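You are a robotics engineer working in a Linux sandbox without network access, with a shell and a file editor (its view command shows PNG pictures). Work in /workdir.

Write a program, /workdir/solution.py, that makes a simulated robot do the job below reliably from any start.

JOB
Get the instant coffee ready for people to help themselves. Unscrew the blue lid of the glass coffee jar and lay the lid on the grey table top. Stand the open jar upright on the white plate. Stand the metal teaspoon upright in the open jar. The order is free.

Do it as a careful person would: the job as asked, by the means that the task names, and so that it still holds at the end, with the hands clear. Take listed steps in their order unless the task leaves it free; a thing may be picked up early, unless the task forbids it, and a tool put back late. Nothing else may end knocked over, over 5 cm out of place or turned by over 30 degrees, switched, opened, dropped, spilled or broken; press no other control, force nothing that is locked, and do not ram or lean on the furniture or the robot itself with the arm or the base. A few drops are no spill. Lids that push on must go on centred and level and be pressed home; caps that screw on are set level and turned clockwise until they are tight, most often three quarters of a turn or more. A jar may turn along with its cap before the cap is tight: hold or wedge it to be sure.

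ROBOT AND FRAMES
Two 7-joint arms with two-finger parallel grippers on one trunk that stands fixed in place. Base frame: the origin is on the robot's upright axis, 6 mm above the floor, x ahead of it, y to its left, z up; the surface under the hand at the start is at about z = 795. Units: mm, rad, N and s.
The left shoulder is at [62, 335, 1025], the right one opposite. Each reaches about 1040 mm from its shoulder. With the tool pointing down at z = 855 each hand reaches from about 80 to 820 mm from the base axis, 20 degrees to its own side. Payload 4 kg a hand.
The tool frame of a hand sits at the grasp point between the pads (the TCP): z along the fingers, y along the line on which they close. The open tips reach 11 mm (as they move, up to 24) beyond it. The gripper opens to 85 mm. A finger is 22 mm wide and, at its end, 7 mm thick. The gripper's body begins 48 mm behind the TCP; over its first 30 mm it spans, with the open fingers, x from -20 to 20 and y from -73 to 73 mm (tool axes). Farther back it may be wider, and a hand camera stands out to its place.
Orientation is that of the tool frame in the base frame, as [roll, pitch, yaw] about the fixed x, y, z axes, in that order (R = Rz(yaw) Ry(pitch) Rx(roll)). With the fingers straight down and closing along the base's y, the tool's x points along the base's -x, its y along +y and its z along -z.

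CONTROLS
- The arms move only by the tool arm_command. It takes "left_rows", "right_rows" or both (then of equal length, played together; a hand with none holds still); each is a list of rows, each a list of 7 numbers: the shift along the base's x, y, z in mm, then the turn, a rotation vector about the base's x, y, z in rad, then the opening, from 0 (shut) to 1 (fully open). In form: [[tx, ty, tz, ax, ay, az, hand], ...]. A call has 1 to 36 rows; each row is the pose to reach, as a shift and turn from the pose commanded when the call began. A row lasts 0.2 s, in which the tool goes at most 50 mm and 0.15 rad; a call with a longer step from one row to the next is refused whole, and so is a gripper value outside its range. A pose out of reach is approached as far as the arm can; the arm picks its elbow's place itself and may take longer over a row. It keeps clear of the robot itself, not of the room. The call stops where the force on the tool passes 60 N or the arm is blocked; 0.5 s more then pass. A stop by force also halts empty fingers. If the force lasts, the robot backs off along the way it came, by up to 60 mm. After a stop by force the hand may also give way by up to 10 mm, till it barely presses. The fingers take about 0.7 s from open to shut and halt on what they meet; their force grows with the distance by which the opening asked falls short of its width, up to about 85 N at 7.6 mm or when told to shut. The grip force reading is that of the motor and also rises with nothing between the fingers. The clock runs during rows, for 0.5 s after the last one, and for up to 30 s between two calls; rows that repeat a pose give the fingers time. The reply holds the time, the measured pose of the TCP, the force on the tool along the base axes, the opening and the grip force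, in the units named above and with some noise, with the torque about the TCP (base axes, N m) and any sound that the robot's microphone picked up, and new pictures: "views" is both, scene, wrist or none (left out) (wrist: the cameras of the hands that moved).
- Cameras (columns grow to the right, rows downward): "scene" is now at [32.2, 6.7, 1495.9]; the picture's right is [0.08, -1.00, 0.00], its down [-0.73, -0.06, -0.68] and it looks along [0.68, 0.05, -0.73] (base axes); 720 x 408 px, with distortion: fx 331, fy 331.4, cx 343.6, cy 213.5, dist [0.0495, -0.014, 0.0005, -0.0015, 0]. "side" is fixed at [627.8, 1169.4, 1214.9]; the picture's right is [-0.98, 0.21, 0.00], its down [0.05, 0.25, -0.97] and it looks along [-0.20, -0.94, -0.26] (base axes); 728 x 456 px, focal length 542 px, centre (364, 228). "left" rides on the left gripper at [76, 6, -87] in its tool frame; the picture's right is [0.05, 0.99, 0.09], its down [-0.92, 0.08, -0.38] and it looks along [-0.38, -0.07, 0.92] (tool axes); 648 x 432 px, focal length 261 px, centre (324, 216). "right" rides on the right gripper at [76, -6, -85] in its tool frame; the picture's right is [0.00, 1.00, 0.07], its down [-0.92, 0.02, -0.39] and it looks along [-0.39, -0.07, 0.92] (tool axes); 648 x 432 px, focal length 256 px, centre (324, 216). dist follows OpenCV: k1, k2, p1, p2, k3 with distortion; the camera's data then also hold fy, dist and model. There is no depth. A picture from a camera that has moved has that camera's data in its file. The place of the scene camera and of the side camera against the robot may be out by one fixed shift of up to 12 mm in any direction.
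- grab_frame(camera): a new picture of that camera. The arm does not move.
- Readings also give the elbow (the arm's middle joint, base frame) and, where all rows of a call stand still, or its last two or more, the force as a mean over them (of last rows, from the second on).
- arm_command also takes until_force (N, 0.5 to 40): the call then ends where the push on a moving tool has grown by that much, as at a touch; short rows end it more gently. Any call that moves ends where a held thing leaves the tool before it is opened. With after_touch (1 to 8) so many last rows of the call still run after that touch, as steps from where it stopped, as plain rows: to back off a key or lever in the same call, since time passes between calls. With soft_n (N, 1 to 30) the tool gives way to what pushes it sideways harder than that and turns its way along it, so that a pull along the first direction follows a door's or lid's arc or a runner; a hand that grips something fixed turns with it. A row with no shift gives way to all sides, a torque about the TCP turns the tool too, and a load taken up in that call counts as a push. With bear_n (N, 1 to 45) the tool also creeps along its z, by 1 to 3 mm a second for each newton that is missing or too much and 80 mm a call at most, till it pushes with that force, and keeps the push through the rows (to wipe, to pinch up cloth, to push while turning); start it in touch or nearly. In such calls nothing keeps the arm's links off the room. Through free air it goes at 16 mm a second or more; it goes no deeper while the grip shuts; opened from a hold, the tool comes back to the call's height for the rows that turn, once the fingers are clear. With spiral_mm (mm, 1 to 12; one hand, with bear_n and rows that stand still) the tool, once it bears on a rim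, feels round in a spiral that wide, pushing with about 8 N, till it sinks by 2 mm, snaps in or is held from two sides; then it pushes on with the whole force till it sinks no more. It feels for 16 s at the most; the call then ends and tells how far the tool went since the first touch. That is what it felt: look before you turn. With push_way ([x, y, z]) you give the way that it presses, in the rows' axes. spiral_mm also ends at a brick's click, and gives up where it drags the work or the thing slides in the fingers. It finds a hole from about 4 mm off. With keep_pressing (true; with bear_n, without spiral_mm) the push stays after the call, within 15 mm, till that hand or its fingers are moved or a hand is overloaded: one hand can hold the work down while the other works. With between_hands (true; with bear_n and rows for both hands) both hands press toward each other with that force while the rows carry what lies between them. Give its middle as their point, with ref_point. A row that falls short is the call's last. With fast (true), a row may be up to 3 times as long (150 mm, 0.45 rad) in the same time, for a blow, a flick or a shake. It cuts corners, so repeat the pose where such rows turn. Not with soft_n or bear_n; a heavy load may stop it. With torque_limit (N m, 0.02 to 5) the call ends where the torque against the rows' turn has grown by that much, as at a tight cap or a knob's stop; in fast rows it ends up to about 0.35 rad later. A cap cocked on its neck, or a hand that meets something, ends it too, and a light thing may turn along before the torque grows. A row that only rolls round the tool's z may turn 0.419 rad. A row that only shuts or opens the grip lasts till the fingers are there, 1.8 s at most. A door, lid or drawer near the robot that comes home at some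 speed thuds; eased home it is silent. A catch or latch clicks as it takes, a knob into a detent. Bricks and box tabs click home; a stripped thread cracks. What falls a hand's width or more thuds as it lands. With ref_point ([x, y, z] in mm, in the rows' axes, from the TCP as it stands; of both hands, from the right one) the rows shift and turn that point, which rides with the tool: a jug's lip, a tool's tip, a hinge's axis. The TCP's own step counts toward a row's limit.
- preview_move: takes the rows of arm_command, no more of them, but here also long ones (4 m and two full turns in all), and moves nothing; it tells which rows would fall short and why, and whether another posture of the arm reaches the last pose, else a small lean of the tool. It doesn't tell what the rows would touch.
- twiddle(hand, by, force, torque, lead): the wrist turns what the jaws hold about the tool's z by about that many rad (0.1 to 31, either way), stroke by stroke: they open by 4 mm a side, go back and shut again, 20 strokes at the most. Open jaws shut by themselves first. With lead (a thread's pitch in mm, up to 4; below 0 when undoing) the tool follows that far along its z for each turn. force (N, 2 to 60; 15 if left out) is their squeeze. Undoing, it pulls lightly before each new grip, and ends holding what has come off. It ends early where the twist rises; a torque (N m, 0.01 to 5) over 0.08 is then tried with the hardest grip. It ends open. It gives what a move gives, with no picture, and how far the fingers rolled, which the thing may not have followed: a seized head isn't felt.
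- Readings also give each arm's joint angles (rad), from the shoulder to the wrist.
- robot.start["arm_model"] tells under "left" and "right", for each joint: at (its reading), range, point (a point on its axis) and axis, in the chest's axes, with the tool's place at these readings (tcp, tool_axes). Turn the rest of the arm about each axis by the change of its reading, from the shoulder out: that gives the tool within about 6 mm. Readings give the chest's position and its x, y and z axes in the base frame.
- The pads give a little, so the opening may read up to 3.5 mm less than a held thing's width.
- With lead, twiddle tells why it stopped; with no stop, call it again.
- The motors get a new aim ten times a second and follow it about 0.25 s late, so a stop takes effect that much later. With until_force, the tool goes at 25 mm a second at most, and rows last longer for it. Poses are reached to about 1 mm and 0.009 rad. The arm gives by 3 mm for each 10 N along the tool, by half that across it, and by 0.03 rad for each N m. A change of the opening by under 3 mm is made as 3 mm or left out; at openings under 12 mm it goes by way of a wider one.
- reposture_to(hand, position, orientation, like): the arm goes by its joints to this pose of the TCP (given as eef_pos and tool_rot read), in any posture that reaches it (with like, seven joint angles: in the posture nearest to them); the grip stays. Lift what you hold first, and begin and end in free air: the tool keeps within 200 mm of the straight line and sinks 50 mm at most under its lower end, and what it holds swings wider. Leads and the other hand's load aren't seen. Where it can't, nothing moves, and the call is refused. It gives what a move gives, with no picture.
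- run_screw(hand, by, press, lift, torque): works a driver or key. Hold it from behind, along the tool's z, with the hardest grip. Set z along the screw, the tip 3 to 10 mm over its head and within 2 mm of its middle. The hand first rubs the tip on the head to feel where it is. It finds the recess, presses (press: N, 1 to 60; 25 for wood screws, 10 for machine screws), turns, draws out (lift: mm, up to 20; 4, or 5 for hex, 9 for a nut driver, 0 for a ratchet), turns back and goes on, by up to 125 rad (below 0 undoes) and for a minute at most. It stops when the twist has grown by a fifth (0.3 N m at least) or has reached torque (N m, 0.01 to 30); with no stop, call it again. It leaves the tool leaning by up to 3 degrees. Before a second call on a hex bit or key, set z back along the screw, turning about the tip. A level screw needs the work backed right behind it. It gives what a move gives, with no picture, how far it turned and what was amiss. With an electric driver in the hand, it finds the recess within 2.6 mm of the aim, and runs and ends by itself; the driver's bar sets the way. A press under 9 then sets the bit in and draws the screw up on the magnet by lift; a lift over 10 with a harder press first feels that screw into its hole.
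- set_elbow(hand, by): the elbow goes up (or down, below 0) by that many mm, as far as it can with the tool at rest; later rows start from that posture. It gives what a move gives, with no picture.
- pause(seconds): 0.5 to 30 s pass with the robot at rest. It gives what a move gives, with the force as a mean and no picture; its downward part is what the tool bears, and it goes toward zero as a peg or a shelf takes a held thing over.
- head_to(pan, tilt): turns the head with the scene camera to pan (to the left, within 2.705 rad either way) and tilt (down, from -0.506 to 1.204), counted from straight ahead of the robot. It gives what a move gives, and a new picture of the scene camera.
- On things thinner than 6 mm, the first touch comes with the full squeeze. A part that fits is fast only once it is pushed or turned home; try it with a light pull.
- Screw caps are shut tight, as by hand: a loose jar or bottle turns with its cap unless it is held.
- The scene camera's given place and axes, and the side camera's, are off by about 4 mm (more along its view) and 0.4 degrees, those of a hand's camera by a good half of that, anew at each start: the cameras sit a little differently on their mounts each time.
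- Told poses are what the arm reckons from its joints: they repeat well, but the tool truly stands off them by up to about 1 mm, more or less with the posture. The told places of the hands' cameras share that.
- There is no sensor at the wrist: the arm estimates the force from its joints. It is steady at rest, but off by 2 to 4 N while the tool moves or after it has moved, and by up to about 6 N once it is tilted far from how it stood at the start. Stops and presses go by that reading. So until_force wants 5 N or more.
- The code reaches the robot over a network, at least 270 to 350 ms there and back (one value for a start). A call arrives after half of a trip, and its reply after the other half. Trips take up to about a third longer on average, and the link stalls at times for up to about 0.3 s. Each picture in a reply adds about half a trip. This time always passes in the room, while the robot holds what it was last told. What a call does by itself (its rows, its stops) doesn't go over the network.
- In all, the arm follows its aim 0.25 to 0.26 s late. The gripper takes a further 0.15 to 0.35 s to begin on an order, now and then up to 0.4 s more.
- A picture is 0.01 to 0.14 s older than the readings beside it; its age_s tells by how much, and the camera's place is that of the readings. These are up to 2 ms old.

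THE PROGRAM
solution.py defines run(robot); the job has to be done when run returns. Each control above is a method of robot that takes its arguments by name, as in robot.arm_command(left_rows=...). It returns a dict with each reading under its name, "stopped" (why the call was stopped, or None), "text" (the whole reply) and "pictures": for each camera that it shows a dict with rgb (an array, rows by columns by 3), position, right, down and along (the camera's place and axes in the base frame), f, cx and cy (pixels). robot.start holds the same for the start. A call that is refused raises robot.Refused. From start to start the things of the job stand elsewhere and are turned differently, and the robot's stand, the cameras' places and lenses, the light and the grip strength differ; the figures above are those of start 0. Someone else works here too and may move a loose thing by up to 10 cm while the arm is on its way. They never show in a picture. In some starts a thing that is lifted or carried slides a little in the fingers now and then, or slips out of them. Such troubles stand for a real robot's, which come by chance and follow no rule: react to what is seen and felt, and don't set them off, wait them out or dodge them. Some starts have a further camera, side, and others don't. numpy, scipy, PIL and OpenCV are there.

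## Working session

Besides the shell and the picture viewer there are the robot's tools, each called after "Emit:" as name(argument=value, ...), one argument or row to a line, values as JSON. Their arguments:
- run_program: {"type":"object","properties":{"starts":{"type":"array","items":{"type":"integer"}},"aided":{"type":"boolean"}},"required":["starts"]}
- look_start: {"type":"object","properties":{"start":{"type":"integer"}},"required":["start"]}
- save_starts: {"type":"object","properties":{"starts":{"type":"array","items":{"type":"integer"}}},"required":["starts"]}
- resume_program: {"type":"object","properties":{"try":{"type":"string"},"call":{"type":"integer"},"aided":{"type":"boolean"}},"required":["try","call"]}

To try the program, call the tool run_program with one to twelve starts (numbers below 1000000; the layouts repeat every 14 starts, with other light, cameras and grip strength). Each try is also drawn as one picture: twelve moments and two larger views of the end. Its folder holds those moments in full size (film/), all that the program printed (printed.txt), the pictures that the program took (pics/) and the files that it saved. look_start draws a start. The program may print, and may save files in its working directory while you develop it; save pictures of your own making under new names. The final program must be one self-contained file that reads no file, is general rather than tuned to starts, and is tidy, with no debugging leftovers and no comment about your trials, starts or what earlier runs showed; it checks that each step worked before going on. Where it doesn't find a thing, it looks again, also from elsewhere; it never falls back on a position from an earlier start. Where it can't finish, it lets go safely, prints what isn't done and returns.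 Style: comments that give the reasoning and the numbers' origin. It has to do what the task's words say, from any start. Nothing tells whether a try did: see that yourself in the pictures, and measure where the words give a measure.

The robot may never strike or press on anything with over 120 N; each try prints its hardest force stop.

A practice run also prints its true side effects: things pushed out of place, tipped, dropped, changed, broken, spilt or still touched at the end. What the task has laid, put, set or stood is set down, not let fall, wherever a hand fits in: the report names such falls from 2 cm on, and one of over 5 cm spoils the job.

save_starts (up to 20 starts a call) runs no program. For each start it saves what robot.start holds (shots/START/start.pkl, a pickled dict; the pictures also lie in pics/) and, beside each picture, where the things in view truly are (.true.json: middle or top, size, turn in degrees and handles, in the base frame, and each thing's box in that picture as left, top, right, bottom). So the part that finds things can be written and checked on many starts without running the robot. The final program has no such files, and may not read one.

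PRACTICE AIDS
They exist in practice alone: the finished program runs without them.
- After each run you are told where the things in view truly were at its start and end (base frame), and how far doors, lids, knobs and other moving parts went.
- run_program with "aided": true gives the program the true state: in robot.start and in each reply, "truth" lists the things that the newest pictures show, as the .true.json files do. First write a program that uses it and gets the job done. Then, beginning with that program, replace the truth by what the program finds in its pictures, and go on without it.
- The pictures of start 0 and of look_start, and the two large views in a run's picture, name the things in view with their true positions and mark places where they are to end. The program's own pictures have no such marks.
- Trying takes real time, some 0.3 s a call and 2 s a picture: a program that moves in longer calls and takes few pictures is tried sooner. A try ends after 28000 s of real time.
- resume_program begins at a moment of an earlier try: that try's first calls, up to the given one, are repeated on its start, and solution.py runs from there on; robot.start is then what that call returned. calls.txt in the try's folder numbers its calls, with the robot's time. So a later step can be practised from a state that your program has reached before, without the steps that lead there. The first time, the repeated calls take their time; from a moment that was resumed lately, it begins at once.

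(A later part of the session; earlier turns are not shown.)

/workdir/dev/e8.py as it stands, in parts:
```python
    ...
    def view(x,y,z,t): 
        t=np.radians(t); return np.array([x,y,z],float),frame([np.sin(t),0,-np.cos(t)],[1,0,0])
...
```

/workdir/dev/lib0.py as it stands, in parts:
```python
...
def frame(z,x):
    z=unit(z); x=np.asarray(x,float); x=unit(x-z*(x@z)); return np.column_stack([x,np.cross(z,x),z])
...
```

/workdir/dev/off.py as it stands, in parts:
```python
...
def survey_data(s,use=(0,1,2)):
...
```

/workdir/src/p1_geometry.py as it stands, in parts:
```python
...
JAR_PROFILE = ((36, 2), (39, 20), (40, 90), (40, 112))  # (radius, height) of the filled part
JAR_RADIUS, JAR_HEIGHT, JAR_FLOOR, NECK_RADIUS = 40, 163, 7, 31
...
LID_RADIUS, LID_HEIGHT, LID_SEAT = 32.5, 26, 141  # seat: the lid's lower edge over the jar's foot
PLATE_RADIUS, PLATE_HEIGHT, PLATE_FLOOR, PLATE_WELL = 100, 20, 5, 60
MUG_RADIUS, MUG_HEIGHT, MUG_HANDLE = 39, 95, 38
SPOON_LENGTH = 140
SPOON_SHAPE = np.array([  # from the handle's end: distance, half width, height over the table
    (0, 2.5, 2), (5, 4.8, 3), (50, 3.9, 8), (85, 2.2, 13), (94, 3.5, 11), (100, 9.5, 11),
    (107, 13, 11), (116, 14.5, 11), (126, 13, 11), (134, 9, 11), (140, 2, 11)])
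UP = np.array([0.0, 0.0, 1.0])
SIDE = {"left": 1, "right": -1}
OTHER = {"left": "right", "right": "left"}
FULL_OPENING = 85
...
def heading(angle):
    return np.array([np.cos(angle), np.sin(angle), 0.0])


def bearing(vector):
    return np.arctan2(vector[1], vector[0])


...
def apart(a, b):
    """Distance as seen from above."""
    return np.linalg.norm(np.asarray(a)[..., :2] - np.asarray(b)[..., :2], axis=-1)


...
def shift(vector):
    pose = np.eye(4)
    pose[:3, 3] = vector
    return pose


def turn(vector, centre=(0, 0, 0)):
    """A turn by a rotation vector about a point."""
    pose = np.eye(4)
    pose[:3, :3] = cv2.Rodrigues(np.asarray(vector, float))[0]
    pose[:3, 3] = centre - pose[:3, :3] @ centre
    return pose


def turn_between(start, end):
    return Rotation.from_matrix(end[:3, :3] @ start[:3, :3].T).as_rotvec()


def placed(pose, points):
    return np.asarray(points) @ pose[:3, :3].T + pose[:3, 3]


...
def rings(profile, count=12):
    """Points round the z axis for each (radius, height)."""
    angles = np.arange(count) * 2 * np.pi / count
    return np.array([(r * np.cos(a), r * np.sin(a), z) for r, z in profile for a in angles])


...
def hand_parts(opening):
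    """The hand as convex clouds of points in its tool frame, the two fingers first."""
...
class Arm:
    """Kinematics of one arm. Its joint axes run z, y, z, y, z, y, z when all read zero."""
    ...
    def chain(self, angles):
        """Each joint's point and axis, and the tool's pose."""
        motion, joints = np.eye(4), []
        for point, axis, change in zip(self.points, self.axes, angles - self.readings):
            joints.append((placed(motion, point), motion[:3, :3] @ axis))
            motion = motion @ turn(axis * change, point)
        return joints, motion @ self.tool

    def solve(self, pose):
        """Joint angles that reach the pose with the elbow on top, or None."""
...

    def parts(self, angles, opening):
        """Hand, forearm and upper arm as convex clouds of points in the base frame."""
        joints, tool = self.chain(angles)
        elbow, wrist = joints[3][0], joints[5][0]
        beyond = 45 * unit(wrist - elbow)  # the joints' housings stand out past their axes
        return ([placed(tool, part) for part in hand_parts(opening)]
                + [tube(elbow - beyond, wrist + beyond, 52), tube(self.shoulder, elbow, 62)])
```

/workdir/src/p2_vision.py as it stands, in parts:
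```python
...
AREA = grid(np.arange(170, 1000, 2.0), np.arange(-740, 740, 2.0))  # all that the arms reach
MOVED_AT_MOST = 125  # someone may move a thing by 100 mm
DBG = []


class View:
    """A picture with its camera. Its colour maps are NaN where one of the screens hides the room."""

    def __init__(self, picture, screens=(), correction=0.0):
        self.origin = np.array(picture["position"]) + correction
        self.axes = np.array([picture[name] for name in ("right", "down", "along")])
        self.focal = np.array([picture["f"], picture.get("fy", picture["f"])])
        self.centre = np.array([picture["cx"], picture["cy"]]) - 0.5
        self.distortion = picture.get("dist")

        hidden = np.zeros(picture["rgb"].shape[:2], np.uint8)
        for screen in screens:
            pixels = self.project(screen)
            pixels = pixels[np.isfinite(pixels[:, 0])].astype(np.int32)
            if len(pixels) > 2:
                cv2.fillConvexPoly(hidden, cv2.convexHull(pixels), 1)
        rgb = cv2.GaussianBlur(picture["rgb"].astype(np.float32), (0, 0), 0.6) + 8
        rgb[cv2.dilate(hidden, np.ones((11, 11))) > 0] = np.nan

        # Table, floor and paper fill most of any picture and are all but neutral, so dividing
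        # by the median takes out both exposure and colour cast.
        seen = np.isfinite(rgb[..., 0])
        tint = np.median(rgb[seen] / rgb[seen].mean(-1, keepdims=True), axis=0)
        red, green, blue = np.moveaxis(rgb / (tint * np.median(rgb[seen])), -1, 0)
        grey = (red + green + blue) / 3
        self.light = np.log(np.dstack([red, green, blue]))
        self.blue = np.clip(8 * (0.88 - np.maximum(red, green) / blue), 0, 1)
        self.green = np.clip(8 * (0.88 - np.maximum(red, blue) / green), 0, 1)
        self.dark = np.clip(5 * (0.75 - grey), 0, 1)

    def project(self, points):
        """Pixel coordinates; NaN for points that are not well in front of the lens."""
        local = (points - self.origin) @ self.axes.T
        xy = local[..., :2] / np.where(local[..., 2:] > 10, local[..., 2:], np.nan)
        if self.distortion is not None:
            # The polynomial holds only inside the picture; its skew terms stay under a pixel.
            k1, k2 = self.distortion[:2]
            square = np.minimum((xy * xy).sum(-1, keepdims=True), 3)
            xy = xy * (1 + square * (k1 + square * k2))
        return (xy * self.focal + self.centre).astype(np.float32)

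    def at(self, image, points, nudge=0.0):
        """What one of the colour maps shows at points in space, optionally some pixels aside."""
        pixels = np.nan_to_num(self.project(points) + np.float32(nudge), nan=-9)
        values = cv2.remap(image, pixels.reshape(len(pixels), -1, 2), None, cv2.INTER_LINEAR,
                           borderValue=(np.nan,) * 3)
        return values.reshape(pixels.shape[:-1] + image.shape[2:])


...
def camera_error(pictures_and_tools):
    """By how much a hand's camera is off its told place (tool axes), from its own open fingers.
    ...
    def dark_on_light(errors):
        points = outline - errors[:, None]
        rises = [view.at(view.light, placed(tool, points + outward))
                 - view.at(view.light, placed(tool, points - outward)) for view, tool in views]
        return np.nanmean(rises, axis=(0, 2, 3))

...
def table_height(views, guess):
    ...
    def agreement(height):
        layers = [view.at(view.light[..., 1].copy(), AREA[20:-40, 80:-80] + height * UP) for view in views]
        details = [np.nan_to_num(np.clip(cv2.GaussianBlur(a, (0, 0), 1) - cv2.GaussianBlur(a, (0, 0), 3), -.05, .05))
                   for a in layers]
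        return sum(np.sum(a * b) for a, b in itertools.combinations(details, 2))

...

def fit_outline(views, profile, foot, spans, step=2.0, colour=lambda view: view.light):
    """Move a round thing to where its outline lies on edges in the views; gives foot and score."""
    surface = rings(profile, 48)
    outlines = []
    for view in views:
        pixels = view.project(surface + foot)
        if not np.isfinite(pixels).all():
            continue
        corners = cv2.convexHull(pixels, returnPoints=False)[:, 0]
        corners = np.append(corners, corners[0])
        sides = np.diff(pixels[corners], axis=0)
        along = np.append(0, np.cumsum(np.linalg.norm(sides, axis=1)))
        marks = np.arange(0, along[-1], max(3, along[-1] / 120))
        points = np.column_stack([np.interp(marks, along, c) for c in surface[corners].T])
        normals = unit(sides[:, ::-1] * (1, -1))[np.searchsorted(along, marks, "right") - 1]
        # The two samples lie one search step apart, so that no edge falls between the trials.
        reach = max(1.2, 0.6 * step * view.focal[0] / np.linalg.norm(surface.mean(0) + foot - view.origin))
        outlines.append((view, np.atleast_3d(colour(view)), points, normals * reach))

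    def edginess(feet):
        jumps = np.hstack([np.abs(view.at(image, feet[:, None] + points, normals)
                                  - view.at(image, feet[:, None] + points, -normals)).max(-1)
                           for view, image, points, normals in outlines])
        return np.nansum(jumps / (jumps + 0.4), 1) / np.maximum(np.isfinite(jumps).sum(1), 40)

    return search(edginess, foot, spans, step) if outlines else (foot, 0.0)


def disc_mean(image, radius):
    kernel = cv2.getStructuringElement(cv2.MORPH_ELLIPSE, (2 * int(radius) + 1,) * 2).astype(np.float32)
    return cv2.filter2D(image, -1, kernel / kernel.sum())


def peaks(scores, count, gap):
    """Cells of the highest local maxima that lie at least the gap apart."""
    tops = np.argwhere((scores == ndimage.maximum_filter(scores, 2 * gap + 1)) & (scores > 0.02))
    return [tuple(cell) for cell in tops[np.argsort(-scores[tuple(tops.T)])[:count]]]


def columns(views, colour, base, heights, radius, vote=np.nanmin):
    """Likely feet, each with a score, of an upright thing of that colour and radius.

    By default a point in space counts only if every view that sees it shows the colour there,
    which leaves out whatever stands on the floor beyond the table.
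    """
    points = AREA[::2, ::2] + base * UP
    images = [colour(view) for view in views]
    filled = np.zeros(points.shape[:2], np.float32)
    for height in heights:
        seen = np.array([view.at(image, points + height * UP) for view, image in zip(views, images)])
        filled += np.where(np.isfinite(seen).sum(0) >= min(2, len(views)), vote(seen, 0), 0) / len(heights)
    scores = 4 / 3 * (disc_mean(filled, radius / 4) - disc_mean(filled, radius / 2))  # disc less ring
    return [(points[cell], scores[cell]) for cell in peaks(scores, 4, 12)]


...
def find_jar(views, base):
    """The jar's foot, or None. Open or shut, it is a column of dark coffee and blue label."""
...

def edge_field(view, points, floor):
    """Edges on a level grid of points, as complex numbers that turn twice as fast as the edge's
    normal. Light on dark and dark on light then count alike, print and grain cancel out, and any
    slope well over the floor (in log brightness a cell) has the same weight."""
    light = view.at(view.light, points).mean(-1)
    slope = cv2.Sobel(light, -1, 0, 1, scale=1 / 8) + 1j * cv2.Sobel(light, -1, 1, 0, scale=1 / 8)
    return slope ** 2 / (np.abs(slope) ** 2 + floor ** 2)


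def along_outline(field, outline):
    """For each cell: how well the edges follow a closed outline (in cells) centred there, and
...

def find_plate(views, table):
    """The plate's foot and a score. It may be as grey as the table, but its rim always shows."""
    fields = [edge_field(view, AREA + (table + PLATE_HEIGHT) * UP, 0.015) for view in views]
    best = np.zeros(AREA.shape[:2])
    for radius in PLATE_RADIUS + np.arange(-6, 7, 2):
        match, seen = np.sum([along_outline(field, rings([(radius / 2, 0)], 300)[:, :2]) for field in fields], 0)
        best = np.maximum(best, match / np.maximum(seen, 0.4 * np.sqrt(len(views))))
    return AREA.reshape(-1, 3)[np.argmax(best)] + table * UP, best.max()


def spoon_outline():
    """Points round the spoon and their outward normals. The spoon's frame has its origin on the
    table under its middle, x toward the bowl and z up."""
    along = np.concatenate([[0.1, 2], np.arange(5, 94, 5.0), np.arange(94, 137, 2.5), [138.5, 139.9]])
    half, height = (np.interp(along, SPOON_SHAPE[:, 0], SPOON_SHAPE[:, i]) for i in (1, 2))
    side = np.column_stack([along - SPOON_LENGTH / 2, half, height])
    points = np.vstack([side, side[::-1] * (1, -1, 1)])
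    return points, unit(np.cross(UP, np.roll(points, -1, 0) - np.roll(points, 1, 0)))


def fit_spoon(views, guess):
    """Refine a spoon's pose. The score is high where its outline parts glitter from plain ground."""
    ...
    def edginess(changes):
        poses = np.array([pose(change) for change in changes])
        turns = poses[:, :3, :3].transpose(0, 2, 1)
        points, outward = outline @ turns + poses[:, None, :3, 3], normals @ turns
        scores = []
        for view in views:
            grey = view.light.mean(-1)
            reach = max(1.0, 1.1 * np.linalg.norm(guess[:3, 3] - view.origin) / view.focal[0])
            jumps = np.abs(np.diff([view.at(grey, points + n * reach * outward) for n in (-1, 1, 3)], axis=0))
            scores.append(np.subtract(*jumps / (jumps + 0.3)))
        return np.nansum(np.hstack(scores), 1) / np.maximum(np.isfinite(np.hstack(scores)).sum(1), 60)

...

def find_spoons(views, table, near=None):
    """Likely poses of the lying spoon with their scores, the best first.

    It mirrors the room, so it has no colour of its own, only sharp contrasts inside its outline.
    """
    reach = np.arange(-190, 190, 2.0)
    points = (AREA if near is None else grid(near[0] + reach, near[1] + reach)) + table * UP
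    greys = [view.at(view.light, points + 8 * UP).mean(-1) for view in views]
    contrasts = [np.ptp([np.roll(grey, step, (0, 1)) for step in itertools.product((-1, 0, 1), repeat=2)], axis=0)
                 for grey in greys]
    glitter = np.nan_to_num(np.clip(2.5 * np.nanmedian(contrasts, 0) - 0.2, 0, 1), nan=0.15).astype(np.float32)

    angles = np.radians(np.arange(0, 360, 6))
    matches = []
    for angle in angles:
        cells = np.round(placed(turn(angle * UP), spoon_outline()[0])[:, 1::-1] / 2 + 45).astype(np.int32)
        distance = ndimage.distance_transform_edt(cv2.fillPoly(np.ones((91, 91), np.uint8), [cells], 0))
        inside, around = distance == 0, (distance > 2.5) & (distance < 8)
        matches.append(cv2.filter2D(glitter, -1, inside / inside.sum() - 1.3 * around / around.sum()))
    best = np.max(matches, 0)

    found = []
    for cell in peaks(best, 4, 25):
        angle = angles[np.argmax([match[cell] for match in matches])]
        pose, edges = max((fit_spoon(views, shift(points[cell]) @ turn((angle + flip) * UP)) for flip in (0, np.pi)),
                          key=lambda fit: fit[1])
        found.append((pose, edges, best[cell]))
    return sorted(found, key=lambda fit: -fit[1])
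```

```bash
cd /workdir && python - <<'E'
s=open('src/p2_vision.py').read()
s=s.replace("np.arange(0, along[-1], max","np.arange(0, along[-1] - 1, max")
s=s.replace('''

def spoon_outline():''','''

def map_table(views, table, known_points):
    """Two maps over AREA: whether a cell is on the table, and how far it is from any edge, be it
    of the table, a sheet, print or a thing. The known points are taken to lie on the table."""
    fields = np.array([edge_field(view, AREA + (table + 1) * UP, 0.015) for view in views])
    # The median keeps what lies in the table's plane; all else falls elsewhere in each view.
    field = ndimage.gaussian_filter(np.nanmedian(fields.real, 0) + 1j * np.nanmedian(fields.imag, 0), 1)
    edge = np.abs(field) > 0.2
    places, directions = AREA[edge], field[edge]

    def opposite_edges(angle, width):
        """Strength and offsets of the best two long lines, that far apart, across a direction."""
        offsets = np.arange(-1300, 1300, 4)
        lines = np.bincount(((places @ heading(angle) - offsets[0]) / 4 + 0.5).astype(int),
                            np.maximum(0, (directions * np.exp(-2j * angle)).real), len(offsets))
        lines -= ndimage.median_filter(lines, 11)  # a block of print is no line
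        known = np.dot(known_points, heading(angle))
        low, high = offsets < known.min() + 30, offsets > known.max() - 30
        fitting = np.abs(offsets[high] - offsets[low, None] - width) < 0.05 * width
        strengths = (lines[low, None] + lines[high]) * fitting
        i, j = np.unravel_index(np.argmax(strengths), strengths.shape)
        return strengths[i, j], angle, offsets[low][i], offsets[high][j]

    rectangle = max(([opposite_edges(angle, TABLE_DEPTH), opposite_edges(angle + np.pi / 2, TABLE_WIDTH)]
                     for angle in np.radians(np.arange(-25, 25, 0.25))), key=lambda pairs: pairs[0][0] + pairs[1][0])
    inside = np.all([(low < AREA @ heading(angle)) & (AREA @ heading(angle) < high)
                     for _, angle, low, high in rectangle], axis=0)
    return inside, 2 * ndimage.distance_transform_edt(np.pad(inside & (np.abs(field) < 0.2), 1))[1:-1, 1:-1]


def spoon_outline():''')
open('src/p2_vision.py','w').write(s)
s=open('src/p1_geometry.py').read()
s=s.replace("SPOON_LENGTH = 140","TABLE_DEPTH, TABLE_WIDTH = 560, 1160\nSPOON_LENGTH = 140")
open('src/p1_geometry.py','w').write(s)
E
cat > dev/t3.py <<'E'
exec(open('/workdir/dev/off.py').read())
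np.set_printoptions(legacy='1.25')
ims=[]
for s in range(12):
    V,S,th,err=survey_data(s,(1,2)); z=th['sorting table top']['top'][2]; DBG.clear()
    t0=time.time(); ins,room=map_table(V,z,[th['side plate']['centre'],(380,0,0)]); t1=time.time()
    L=np.nan_to_num(np.exp(np.nanmedian([v.at(v.light,AREA+z*UP) for v in V],0))*150)
    L[~ins]*=.5; L[room>45]*=(1.5,1,.5); L[ins&(room==0)]*=(.7,1,1.3); L=L.clip(0,255).astype(np.uint8)
    find_jar(V+[S],z); px=lambda p:(int((p[1]+740)/2),int((p[0]-170)/2))
    for d in DBG[0]: cv2.circle(L,px(d[0]),20,(255,0,0),2)
    sp=find_spoons(V,z)
    for k,d in enumerate(sp): cv2.arrowedLine(L,px(placed(d[0],[-70,0,0])),px(placed(d[0],[70,0,0])),(255,0,255) if k else (0,255,0),2)
    print(s,'%.1f'%(t1-t0),[(d[0].tolist(),float('%.2f'%d[1]),float('%.2f'%d[2])) for d in DBG[0]],' '.join('%.2f/%.2f'%x[1:] for x in sp))
    ims.append(L[::-1,::-1,::-1])
cv2.imwrite('pics/b.png',cv2.resize(np.vstack([np.hstack(ims[i:i+3]) for i in(0,3,6,9)]),None,fx=.75,fy=.75,interpolation=cv2.INTER_AREA))
E
python dev/t3.py
```

```text
0 0.5 [([736.0, 64.0], 0.35, 0.42), ([712.0, 727.0], 0.33, 0.4), ([929.0, 743.0], 0.33, 0.32)] 0.37/0.59 0.28/0.74 0.16/0.65 0.15/0.68
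1 0.5 [([571.0, 148.0], 0.33, 0.54), ([956.0, 696.0], 0.34, 0.39), ([728.0, 668.0], 0.31, 0.29)] 0.24/0.51 0.14/0.44 0.14/0.55 0.12/0.40
2 0.5 [([643.0, 54.0], 0.31, 0.47), ([180.0, 288.0], 0.21, 0.2), ([1012.0, 650.0], 0.29, 0.15)] 0.30/0.56 0.25/0.58 0.17/0.63 0.13/0.69
3 0.5 [([490.0, 112.0], 0.38, 0.57), ([176.0, 69.0], 0.18, 0.28), ([170.0, 321.0], 0.25, 0.23)] 0.36/0.49 0.29/0.68 0.19/0.66 0.16/0.72
4 0.5 [([677.0, -156.0], 0.34, 0.48), ([961.0, 680.0], 0.34, 0.32), ([761.0, 658.0], 0.31, 0.3)] 0.32/0.81 0.32/0.61 0.19/0.64 0.15/0.74
5 0.5 [([437.0, 226.0], 0.37, 0.49), ([188.0, 11.0], 0.18, 0.23), ([175.0, -328.0], 0.21, 0.23)] 0.26/0.48 0.25/0.60 0.17/0.63 0.14/0.62
6 0.4 [([740.0, -46.0], 0.33, 0.39), ([184.0, -344.0], 0.21, 0.35), ([188.0, -100.0], 0.22, 0.18)] 0.34/0.65 0.27/0.67 0.16/0.64 0.14/0.65
7 0.4 [([172.0, 336.0], 0.21, 0.35), ([642.0, -34.0], 0.29, 0.35), ([784.0, 750.0], 0.37, 0.33)] 0.26/0.54 0.24/0.62 0.13/0.62 0.13/0.58
8 0.5 [([759.0, -218.0], 0.33, 0.49), ([795.0, 688.0], 0.27, 0.26), ([188.0, 313.0], 0.22, 0.12)] 0.28/0.61 0.24/0.41 0.16/0.61 0.14/0.47
9 0.5 [([634.0, -66.0], 0.31, 0.4), ([954.0, 706.0], 0.34, 0.33), ([735.0, 740.0], 0.35, 0.27)] 0.16/0.51 0.14/0.52 0.13/0.63 0.12/0.37
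10 0.5 [([728.0, -104.0], 0.32, 0.5), ([206.0, 267.0], 0.22, 0.36), ([174.0, 202.0], 0.15, 0.35)] 0.35/0.58 0.27/0.52 0.22/0.46 0.14/0.60
11 0.5 [([960.0, 758.0], 0.27, 0.38), ([715.0, 46.0], 0.28, 0.38), ([152.0, -288.0], 0.23, 0.36)] 0.34/0.60 0.21/0.66 0.19/0.61 0.15/0.69
```

View /workdir/pics/b.png

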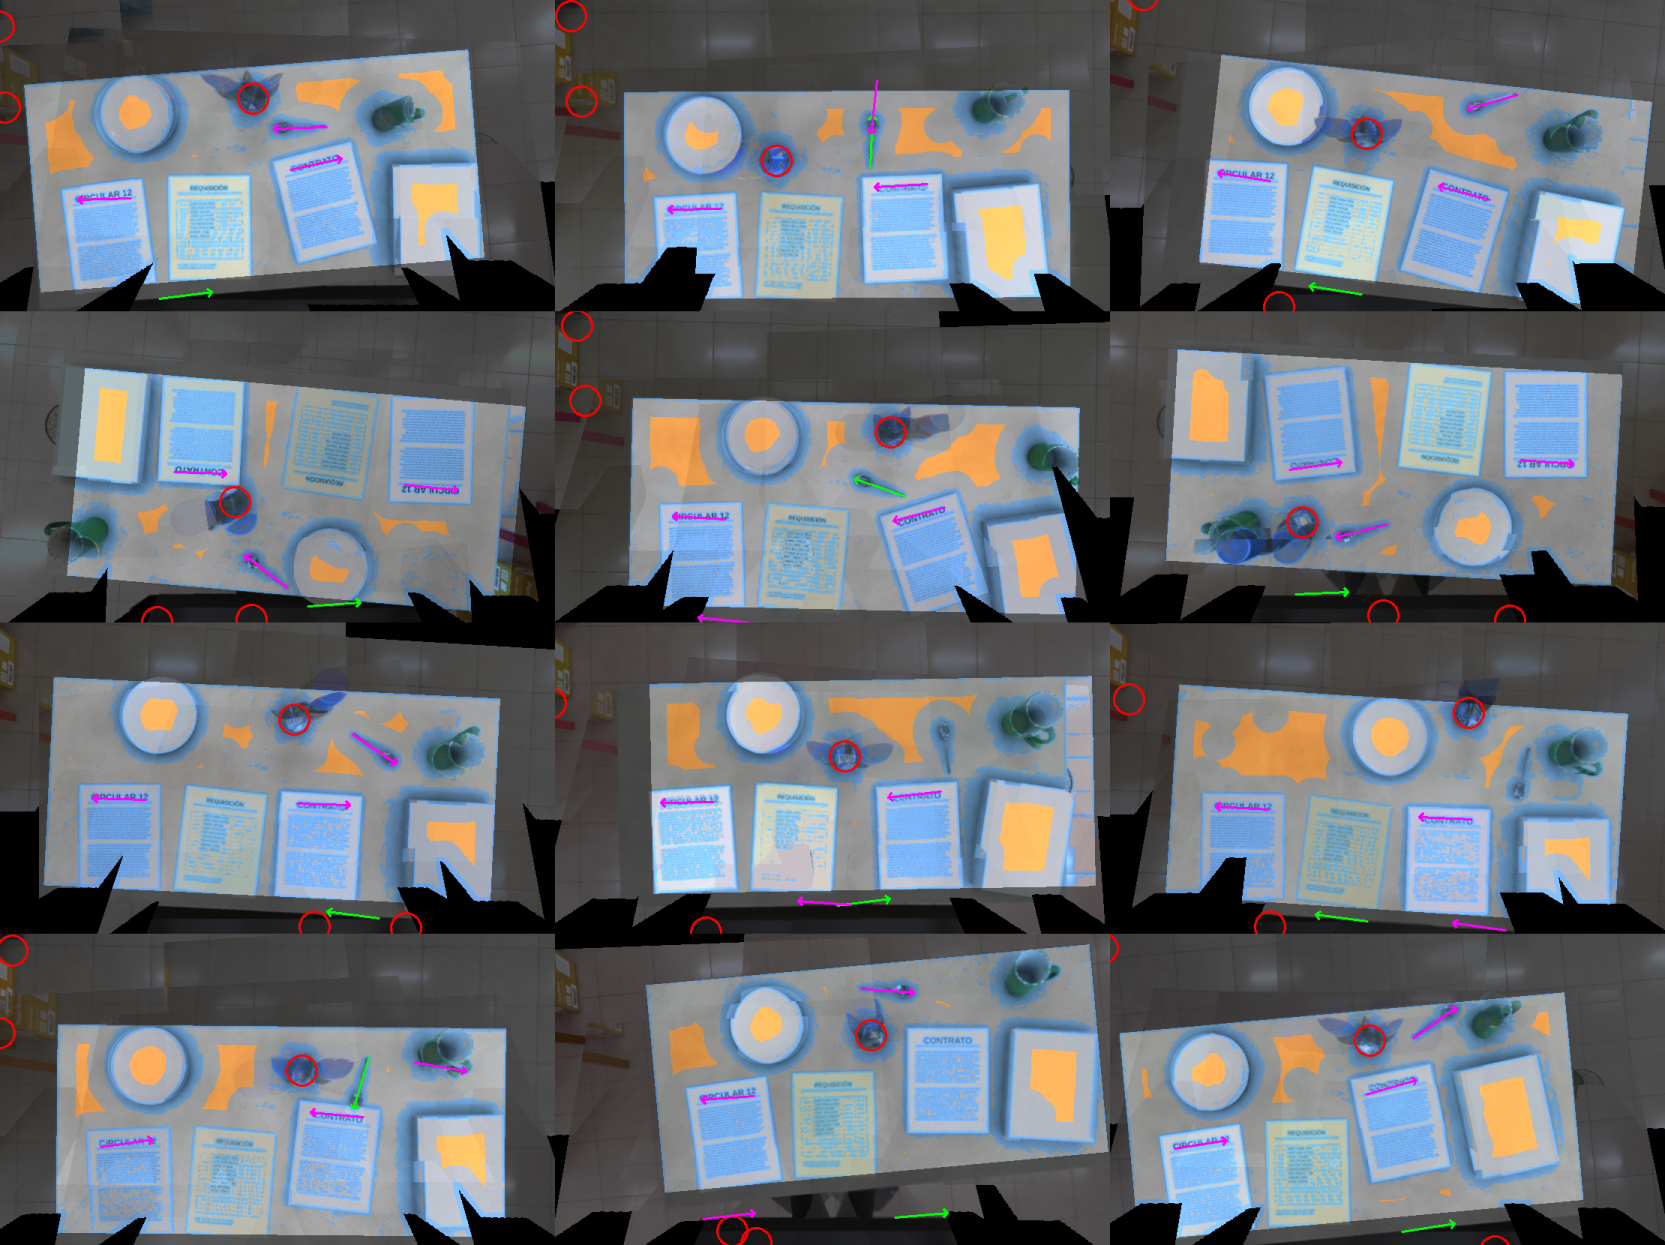

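```bash
cd /workdir && python - <<'E'
s=open('src/p2_vision.py').read()
a=s.index('class View'); b=s.index('    def project(self')
s=s[:a]+'''class View:
    """A picture with its camera. Its colour maps are NaN where a screen hides the room."""

    def __init__(self, picture, screens=(), correction=0.0):
        self.origin = np.array(picture["position"]) + correction
        self.axes = np.array([picture[name] for name in ("right", "down", "along")])
        self.focal = np.array([picture["f"], picture.get("fy", picture["f"])])
        self.centre = np.array([picture["cx"], picture["cy"]]) - 0.5
        self.distortion = picture.get("dist")

        rgb = cv2.GaussianBlur(picture["rgb"].astype(np.float32), (0, 0), 0.6) + 8  # 8 calms the blacks
        rgb[self.covered(screens, rgb.shape[:2])] = np.nan
        # Table, floor and paper fill most of any picture and are all but neutral, so dividing
        # by the medians takes out both colour cast and exposure.
        rgb /= np.nanmedian(rgb / rgb.mean(-1, keepdims=True), axis=(0, 1)) * np.nanmedian(rgb)
        red, green, blue = np.moveaxis(rgb, -1, 0)
        self.light, self.grey = np.log(rgb), np.log(rgb.mean(-1))
        self.blue = np.clip(8 * (0.88 - np.maximum(red, green) / blue), 0, 1)
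        self.green = np.clip(8 * (0.88 - np.maximum(red, blue) / green), 0, 1)
        dark = np.clip(5 * (0.75 - rgb.mean(-1)), 0, 1)
        self.coffee_or_label = np.maximum(dark, self.blue) * (1 - self.green)

    def covered(self, screens, shape):
        """The pixels behind convex clouds of points, with a margin of 5."""
        mask = np.zeros(shape, np.uint8)
        for screen in screens:
            pixels = self.project(screen)
            pixels = pixels[np.isfinite(pixels[:, 0])].astype(np.int32)
            if len(pixels) > 2:
                cv2.fillConvexPoly(mask, cv2.convexHull(pixels), 1)
        return cv2.dilate(mask, np.ones((11, 11))) > 0

    def hide(self, screens):
        """Blank tall things out of the grey map, in which flat things are looked for."""
        self.grey[self.covered(screens, self.grey.shape)] = np.nan

'''+s[b:]
s=s.replace('''        rises = [view.at(view.light, placed(tool, points + outward))
                 - view.at(view.light, placed(tool, points - outward)) for view, tool in views]
        return np.nanmean(rises, axis=(0, 2, 3))''','''        rises = [view.at(view.grey, placed(tool, points + outward))
                 - view.at(view.grey, placed(tool, points - outward)) for view, tool in views]
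        return np.nanmean(rises, axis=(0, 2))''')
s=s.replace("view.at(view.light[..., 1].copy(), AREA","view.at(view.grey, AREA")
s=s.replace("light = view.at(view.light, points).mean(-1)","light = view.at(view.grey, points)")
s=s.replace("            grey = view.light.mean(-1)\n","").replace("view.at(grey, points + n","view.at(view.grey, points + n")
s=s.replace("view.at(view.light, points + 8 * UP).mean(-1)","view.at(view.grey, points + 8 * UP)")
s=s.replace("def edge_field(view, points, floor):","def edge_field(view, points):").replace(", 0.015)",")")
s=s.replace('''    return slope ** 2 / (np.abs(slope) ** 2 + floor ** 2)''','''    grain = max(0.015, 3 * np.nanquantile(np.abs(slope), 0.4))  # most of any picture is plain
    return slope ** 2 / (np.abs(slope) ** 2 + grain ** 2)''').replace("slope well over the floor (in log brightness a cell) has the same weight.","edge that stands well out of the grain has the same weight.")
a=s.index('def columns'); b=s.index('def edge_field')
s=s[:a]+'''def columns(views, colour, where, base, heights, radius, vote=np.nanmin):
    """Likely feet, each with a score, of an upright thing of that colour and radius.

    By default a point in space counts only if every view that sees it shows the colour there,
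    which leaves out whatever stands on the floor beyond the table.
    """
    points = AREA[::2, ::2] + base * UP
    filled = np.zeros(points.shape[:2], np.float32)
    for height in heights:
        seen = np.array([view.at(getattr(view, colour), points + height * UP) for view in views])
        filled += np.where(np.isfinite(seen).sum(0) >= min(2, len(views)), vote(seen, 0), 0) / len(heights)
    scores = 4 / 3 * (disc_mean(filled, radius / 4) - disc_mean(filled, radius / 2))  # disc less ring
    return [(points[cell], scores[cell]) for cell in peaks(scores * where[::2, ::2], 4, 12)]


def find_lid(views, where, base):
    """The middle of the lid's lower edge, if that is at about the given height; else None."""
    profile = ((LID_RADIUS, 0), (LID_RADIUS - 1, LID_HEIGHT - 2), (LID_RADIUS - 3, LID_HEIGHT))
    leeway = 12 if len(views) > 1 else 0  # one view alone cannot tell height from size
    for foot, score in columns(views, "blue", where, base, [LID_HEIGHT / 2], LID_RADIUS):
        note("lid", foot, score)
        if score > 0.55:
            return fit_outline(views, "blue", profile, foot, (12, 12, leeway))[0]
    return None


def find_jar(views, where, base):
    """The jar's foot, or None. Open or shut, it is a column of dark coffee and blue label."""
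    fits = []
    for foot, filled in columns(views, "coffee_or_label", where, base, (20, 45, 70, 95), JAR_RADIUS):
        foot, _ = fit_outline(views, "light", JAR_PROFILE, foot, (36, 36, 0), 3.0)
        fits.append(fit_outline(views, "light", JAR_PROFILE, foot, (4, 4, 0), 1.0) + (filled,))
    note("jar", fits[:2])
    foot, edges, _ = max(fits, key=lambda fit: fit[1] ** 2 * fit[2], default=(None, 0, 0))
    return foot if edges > 0.15 else None


def find_mug(views, where, table):
    """The green mug's foot, or None. From above only its white inside shows, so views may differ."""
    profile = ((MUG_RADIUS, 2), (MUG_RADIUS, MUG_HEIGHT))
    for foot, score in columns(views, "green", where, table, (5, 20, 35), MUG_RADIUS, np.nanmean):
        note("mug", foot, score)
        if score > 0.1:
            return fit_outline(views, "light", profile, foot, (36, 36, 0), 3.0)[0]
    return None


'''+s[b:]
s=s.replace("def fit_outline(views, profile, foot, spans, step=2.0, colour=lambda view: view.light):","def fit_outline(views, colour, profile, foot, spans, step=2.0):").replace("np.atleast_3d(colour(view))","np.atleast_3d(getattr(view, colour))")
s=s.replace('''MOVED_AT_MOST = 125  # someone may move a thing by 100 mm
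DBG = []
''','''

def around(place):
    """The cells of AREA where a thing last seen at this place can be: it may be moved by 100 mm."""
    return apart(AREA, place) < 125
''')
a=s.index('def find_plate'); b=s.index('def spoon_outline')
s=s[:a]+'''def find_plate(views, where, table):
    """The plate's foot, or None. It may look as grey as the table, but its rim always shows."""
    fields = [edge_field(view, AREA + (table + PLATE_HEIGHT) * UP) for view in views]
    best = np.zeros(AREA.shape[:2])
    for radius in PLATE_RADIUS + np.arange(-6, 7, 2):
        match, seen = np.sum([along_outline(field, rings([(radius / 2, 0)], 300)[:, :2]) for field in fields], 0)
        best = np.maximum(best, where * match / np.maximum(seen, 0.45 * np.sqrt(len(views))))
    note("plate", AREA.reshape(-1, 3)[np.argmax(best)], best.max())
    return AREA.reshape(-1, 3)[np.argmax(best)] + table * UP if best.max() > 0.5 else None


def flat_edges(views, table):
    """The edge field of what lies in the table's plane; all else falls elsewhere in each view."""
    fields = np.array([edge_field(view, AREA + (table + 1) * UP) for view in views])
    return ndimage.gaussian_filter(np.nanmedian(fields.real, 0) + 1j * np.nanmedian(fields.imag, 0), 1)


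def find_table_top(field, known_point):
    """For each cell of AREA, how far it lies inside the table's outline (below 0: outside)."""
    edge = np.abs(field) > 0.15
    places, directions = AREA[edge], field[edge]
    offsets = np.arange(-1300, 1300, 4)

    def two_sides(angle, width, counted):
        """Strength and middle of the best two long lines, that far apart, across a direction."""
        weights = counted * np.maximum(0, (directions * np.exp(-2j * angle)).real)
        lines = np.histogram(places @ heading(angle), len(offsets), (offsets[0] - 2, offsets[-1] + 2), weights=weights)[0]
        lines = ndimage.uniform_filter(lines, 3) - ndimage.median_filter(lines, 13)  # print is no line
        pairs = (np.roll(lines, width // 8) + np.roll(lines, -width // 8))
        pairs *= np.abs(offsets - known_point @ heading(angle)) < width / 2
        return pairs.max(), offsets[np.argmax(pairs)]

    def rectangle(angle):
        long_sides, ahead = two_sides(angle, TABLE_DEPTH, 1)
        between = np.abs(places @ heading(angle) - ahead) < TABLE_DEPTH / 2
        short_sides, aside = two_sides(angle + np.pi / 2, TABLE_WIDTH, between)
        return long_sides + short_sides, angle, ahead, aside

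    _, angle, ahead, aside = max(rectangle(angle) for angle in np.radians(np.arange(-25, 25, 0.25)))
    note("table", np.degrees(angle), ahead * heading(angle) + aside * heading(angle + np.pi / 2))
    return np.minimum(TABLE_DEPTH / 2 - np.abs(AREA @ heading(angle) - ahead),
                      TABLE_WIDTH / 2 - np.abs(AREA @ heading(angle + np.pi / 2) - aside))


def plain_room(field, on_table):
    """For each cell of AREA, the distance to the nearest edge of a sheet, print or thing."""
    marks, _ = ndimage.label(np.abs(field) > 0.17, np.ones((3, 3)))
    marked = (marks > 0) & (np.bincount(marks.ravel())[marks] > 40)  # smaller ones are scratches
    return 2 * ndimage.distance_transform_edt(np.pad(on_table & np.isfinite(field) & ~marked, 1))[1:-1, 1:-1]


'''+s[b:]
a=s.index('def find_spoons')
s=s[:a]+'''def find_spoons(views, where, table):
    """Likely poses of the lying spoon with their scores, the best first.

    It mirrors the room, so it has no colour of its own, only sharp contrasts inside its outline.
    """
    greys = [view.at(view.grey, AREA + (table + 8) * UP) for view in views]
    neighbours = list(itertools.product((-1, 0, 1), repeat=2))
    contrasts = [np.ptp([np.roll(grey, step, (0, 1)) for step in neighbours], axis=0) for grey in greys]
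    glitter = np.nan_to_num(np.clip(2.5 * np.nanmedian(contrasts, 0) - 0.2, 0, 1), nan=0.15).astype(np.float32)

    angles = np.radians(np.arange(0, 360, 6))
    matches = []
    for angle in angles:
        cells = np.round(placed(turn(angle * UP), spoon_outline()[0])[:, 1::-1] / 2 + 45).astype(np.int32)
        distance = ndimage.distance_transform_edt(cv2.fillPoly(np.ones((91, 91), np.uint8), [cells], 0))
        inside, outside = distance == 0, (distance > 2.5) & (distance < 8)
        matches.append(cv2.filter2D(glitter, -1, inside / inside.sum() - 1.3 * outside / outside.sum()))

    found = []
    for cell in peaks(np.max(matches, 0) * where, 8, 20):
        angle = angles[np.argmax([match[cell] for match in matches])]
        guesses = [shift(AREA[cell] + table * UP) @ turn((angle + flip) * UP) for flip in (0, np.pi)]
        found.append(max((fit_spoon(views, guess) for guess in guesses), key=lambda fit: fit[1]))
    found.sort(key=lambda fit: -fit[1])
    note("spoons", [(pose[:2, 3], np.degrees(bearing(pose[:, 0])), score) for pose, score in found[:3]])
    return found
'''
open('src/p2_vision.py','w').write(s)
E
cat > src/p3_motion.py <<'E'


# ---------------------------------------------------------------------------------------------
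# Moving
# ---------------------------------------------------------------------------------------------

TOUCH_FORCE = 6  # just over the 2 to 4 N by which the force reading drifts in motion
SHAPES = {  # points on each thing, in its own frame
    "jar": rings([(JAR_RADIUS, z) for z in (0, 40, 80, 125)] + [(LID_RADIUS, LID_SEAT + LID_HEIGHT)]),
    "lid": rings([(LID_RADIUS, 0), (LID_RADIUS, LID_HEIGHT)]),
    "mug": rings([(MUG_RADIUS, 0), (MUG_RADIUS, MUG_HEIGHT)]),
    "spoon": np.array([(x - SPOON_LENGTH / 2, side * y, z) for x, y, z in SPOON_SHAPE for side in (-1, 1)]),
}


class Setback(Exception):
    """A step did not work out. The hands let go, and the table is surveyed anew."""


def between(start, end, count):
    """So many poses on the straight way from one pose to another, the last being the end."""
    move, spin = end[:3, 3] - start[:3, 3], turn_between(start, end)
    return [shift(move * t) @ turn(spin * t, start[:3, 3]) @ start for t in np.arange(1, count + 1) / count]


class Rig:
    """The robot with its last readings, what its hands hold and what they must keep clear of."""

    def __init__(self, robot):
        self.robot, self.state = robot, robot.start
        self.arms = {hand: Arm(robot.start, hand) for hand in SIDE}
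        self.asked = {hand: self.width(hand) for hand in SIDE}
        self.camera_error = {hand: np.zeros(3) for hand in SIDE}
        self.loads = {}  # hand: (name of the thing, its pose in the tool frame)
        # Upright cylinders as (name, foot, radius, height). Until the first survey the jar
        # could stand anywhere on a top whose height is known only roughly.
        self.obstacles = [("table", TABLE_GUESS * UP, np.inf, JAR_HEIGHT + 50)]

    def call(self, control, **arguments):
        self.state = getattr(self.robot, control)(**arguments)
        return self.state["stopped"]

    def tool(self, hand):
        pose = shift(self.state[hand + "_eef_pos"])
        pose[:3, :3] = Rotation.from_euler("xyz", self.state[hand + "_tool_rot"]).as_matrix()
        return pose

    def angles(self, hand):
        return np.array(self.state[hand + "_joint angles"])

    def width(self, hand):
        return self.state[hand + "_grip_width"]

    def held(self, hand):
        """The pose of what the hand holds."""
        return self.tool(hand) @ self.loads[hand][1]

    def parts(self, hand, angles=None, opening=None):
        """The arm and its load as clouds of points, by default as they stand."""
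        angles = self.angles(hand) if angles is None else angles
        load = [placed(self.loads[hand][1], SHAPES[self.loads[hand][0]])] if hand in self.loads else []
        return self.arms[hand].parts(angles, hand_parts(self.width(hand) if opening is None else opening) + load)

    def shoot(self, camera):
        """A new picture, the parts of the robot that may show in it, and the tool that it rides on."""
        picture = self.robot.grab_frame(camera=camera)["pictures"][camera]
        screens = [part for hand in SIDE for part in self.parts(hand)
                   if np.linalg.norm(part.mean(0) - picture["position"]) > 40]  # not its own housing
        return picture, screens, self.tool(camera) if camera in SIDE else np.eye(4)

    def look(self, camera, shot=None):
        picture, screens, tool = shot or self.shoot(camera)
        return View(picture, screens, tool[:3, :3] @ self.camera_error.get(camera, np.zeros(3)))

    def gap(self, points, ignore=()):
        """The least distance from the points to an obstacle."""
        return min([np.maximum(apart(points, foot) - radius, points[..., 2] - foot[2] - height).min()
                    for name, foot, radius, height in self.obstacles if name not in ignore], default=np.inf)

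    def clearance(self, hand, poses, opening=None, ignore=()):
        """The least distance from the arm to an obstacle over the poses; -inf if one is out of reach."""
        postures = [None if pose is None else self.arms[hand].solve(pose) for pose in poses]
        if any(angles is None for angles in postures):
            return -np.inf
        return min(self.gap(np.vstack(self.parts(hand, angles, opening)), ignore) for angles in postures)

    def arm_gap(self, hand, postures, opening=None):
        """The least distance from the arm in these postures to the other arm as it stands."""
        other = cKDTree(np.vstack(self.parts(OTHER[hand])))
        return min(other.query(np.vstack(self.parts(hand, angles, opening)), distance_upper_bound=150)[0].min()
                   for angles in postures)

    def outward(self, hand, point):
        return heading(bearing(point - self.arms[hand].shoulder))

    def leaning(self, hand, pose, most, pivot=None):
        """The pose, leant about the pivot toward the shoulder no more than its reach needs; or None."""
        pivot = pose[:3, 3] if pivot is None else pivot
        axis = np.cross(self.outward(hand, pivot), UP)
        options = (turn(axis * lean, pivot) @ pose for lean in np.arange(0, most + 1e-6, 0.025))
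        return next((option for option in options if self.arms[hand].solve(option) is not None), None)

    def above(self, hand, pose, height):
        return None if pose is None else self.leaning(hand, shift(height * UP) @ pose, 0.5)

    def move(self, hand, poses, step=40.0, force=None):
        """Go through the poses in straight rows. With a force, tells whether a touch ended the move."""
        if any(pose is None for pose in poses):
            raise Setback("a move is out of reach")
        path = [self.tool(hand)]
        for pose in poses:
            rows = max(np.linalg.norm(pose[:3, 3] - path[-1][:3, 3]) / step,
                       np.linalg.norm(turn_between(path[-1], pose)) / 0.12, 1)
            path += between(path[-1], pose, int(np.ceil(rows)))
        for first in range(1, len(path), 36):
            start, opening = self.tool(hand), min(self.asked[hand] / FULL_OPENING, 1)
            rows = [np.r_[pose[:3, 3] - start[:3, 3], turn_between(start, pose), opening].tolist()
                    for pose in path[first:first + 36]]
            stopped = self.call("arm_command", **{hand + "_rows": rows}, **({"until_force": force} if force else {}))
            if stopped and force and "force" in stopped:
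                return True
            if stopped:
                raise Setback(stopped)
        if np.linalg.norm(self.tool(hand)[:3, 3] - path[-1][:3, 3]) > 8:
            raise Setback(f"the {hand} hand fell short of its aim")
        return False

    def feel(self, hand, way, force=TOUCH_FORCE):
        """Creep along a vector and tell whether the hand met something. At 2 mm a row, the stop's
        delay of 0.25 s adds under 10 N."""
        return self.move(hand, [shift(way) @ self.tool(hand)], 2.0, force)

    def grip(self, hand, opening):
        self.asked[hand] = opening
        self.call("arm_command", **{hand + "_rows": [[0.0] * 6 + [float(opening) / FULL_OPENING]] * 2})

    def take(self, hand, name, pose, widths):
        """Shut the fingers on a thing at that pose, and check by their opening that they have it."""
        self.grip(hand, 0)
        if not widths[0] < self.width(hand) < widths[1]:
            raise Setback(f"the {hand} hand missed the {name}")
        self.loads[hand] = (name, np.linalg.inv(self.tool(hand)) @ pose)

    def release(self, hand, opening=FULL_OPENING):
        self.grip(hand, opening)
        self.loads.pop(hand, None)

    def travel(self, hand, pose):
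        """Go to a pose by the joints. Where something is in the way, the whole arm is raised about
        its shoulder at one end of the way or both, which is within reach from any posture."""
        arm, start = self.arms[hand], self.angles(hand)
        goal = None if pose is None else arm.solve(pose)
        if goal is None:
            raise Setback(f"the {hand} hand cannot reach its aim")

        def steps(a, b):
            return np.linspace(a, b, 2 + int(np.abs((b - a) * (12, 12, 8, 10, 4, 6, 3)).max()))[1:]

        def slack(postures):
            """By how much the arm keeps over 35 mm from things and 50 mm from the other arm."""
            return min(min(self.gap(np.vstack(self.parts(hand, angles))) for angles in postures) - 35,
                       self.arm_gap(hand, postures) - 50)

        enough = min(0, slack([start, goal]) - 2)
        raised, best = -arm.signs * np.eye(7)[1], (-np.inf, None)
        for first, last in sorted(itertools.product((0, 0.15, 0.35, 0.6), repeat=2), key=sum):
            route = [start] + [start + first * raised] * (first > 0) + [goal + last * raised] * (last > 0) + [goal]
            best = max(best, (slack(np.vstack([steps(*leg) for leg in zip(route, route[1:])])), route),
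                       key=lambda option: option[0])
            if best[0] >= enough:
                break
        if best[0] < min(enough, -20):
            raise Setback(f"the {hand} arm has no clear way")
        for angles in best[1][1:]:
            aim = arm.chain(angles)[1]
            try:
                stopped = self.call("reposture_to", hand=hand, position=aim[:3, 3].tolist(), like=angles.tolist(),
                                    orientation=Rotation.from_matrix(aim[:3, :3]).as_euler("xyz").tolist())
                if stopped:
                    raise Setback(stopped)
            except self.robot.Refused:  # it wants more room between the hands than rows do
                self.move(hand, [arm.chain(step)[1] for step in steps(self.angles(hand), angles)])
E
python - <<'E'
s=open('/workdir/src/p1_geometry.py').read()
s=s.replace('''    def parts(self, angles, opening):
        """Hand, forearm and upper arm as convex clouds of points in the base frame."""''','''    def parts(self, angles, on_tool):
        """What rides on the tool, the forearm and the upper arm, as clouds in the base frame."""''').replace("for part in hand_parts(opening)]","for part in on_tool]")
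s=s.replace("TABLE_DEPTH, TABLE_WIDTH = 560, 1160\n","TABLE_DEPTH, TABLE_WIDTH = 560, 1160\nTABLE_GUESS = 795  # the top's height as the task gives it; the survey measures it\n")
open('/workdir/src/p1_geometry.py','w').write(s)
E
```

```text
(no output)
```

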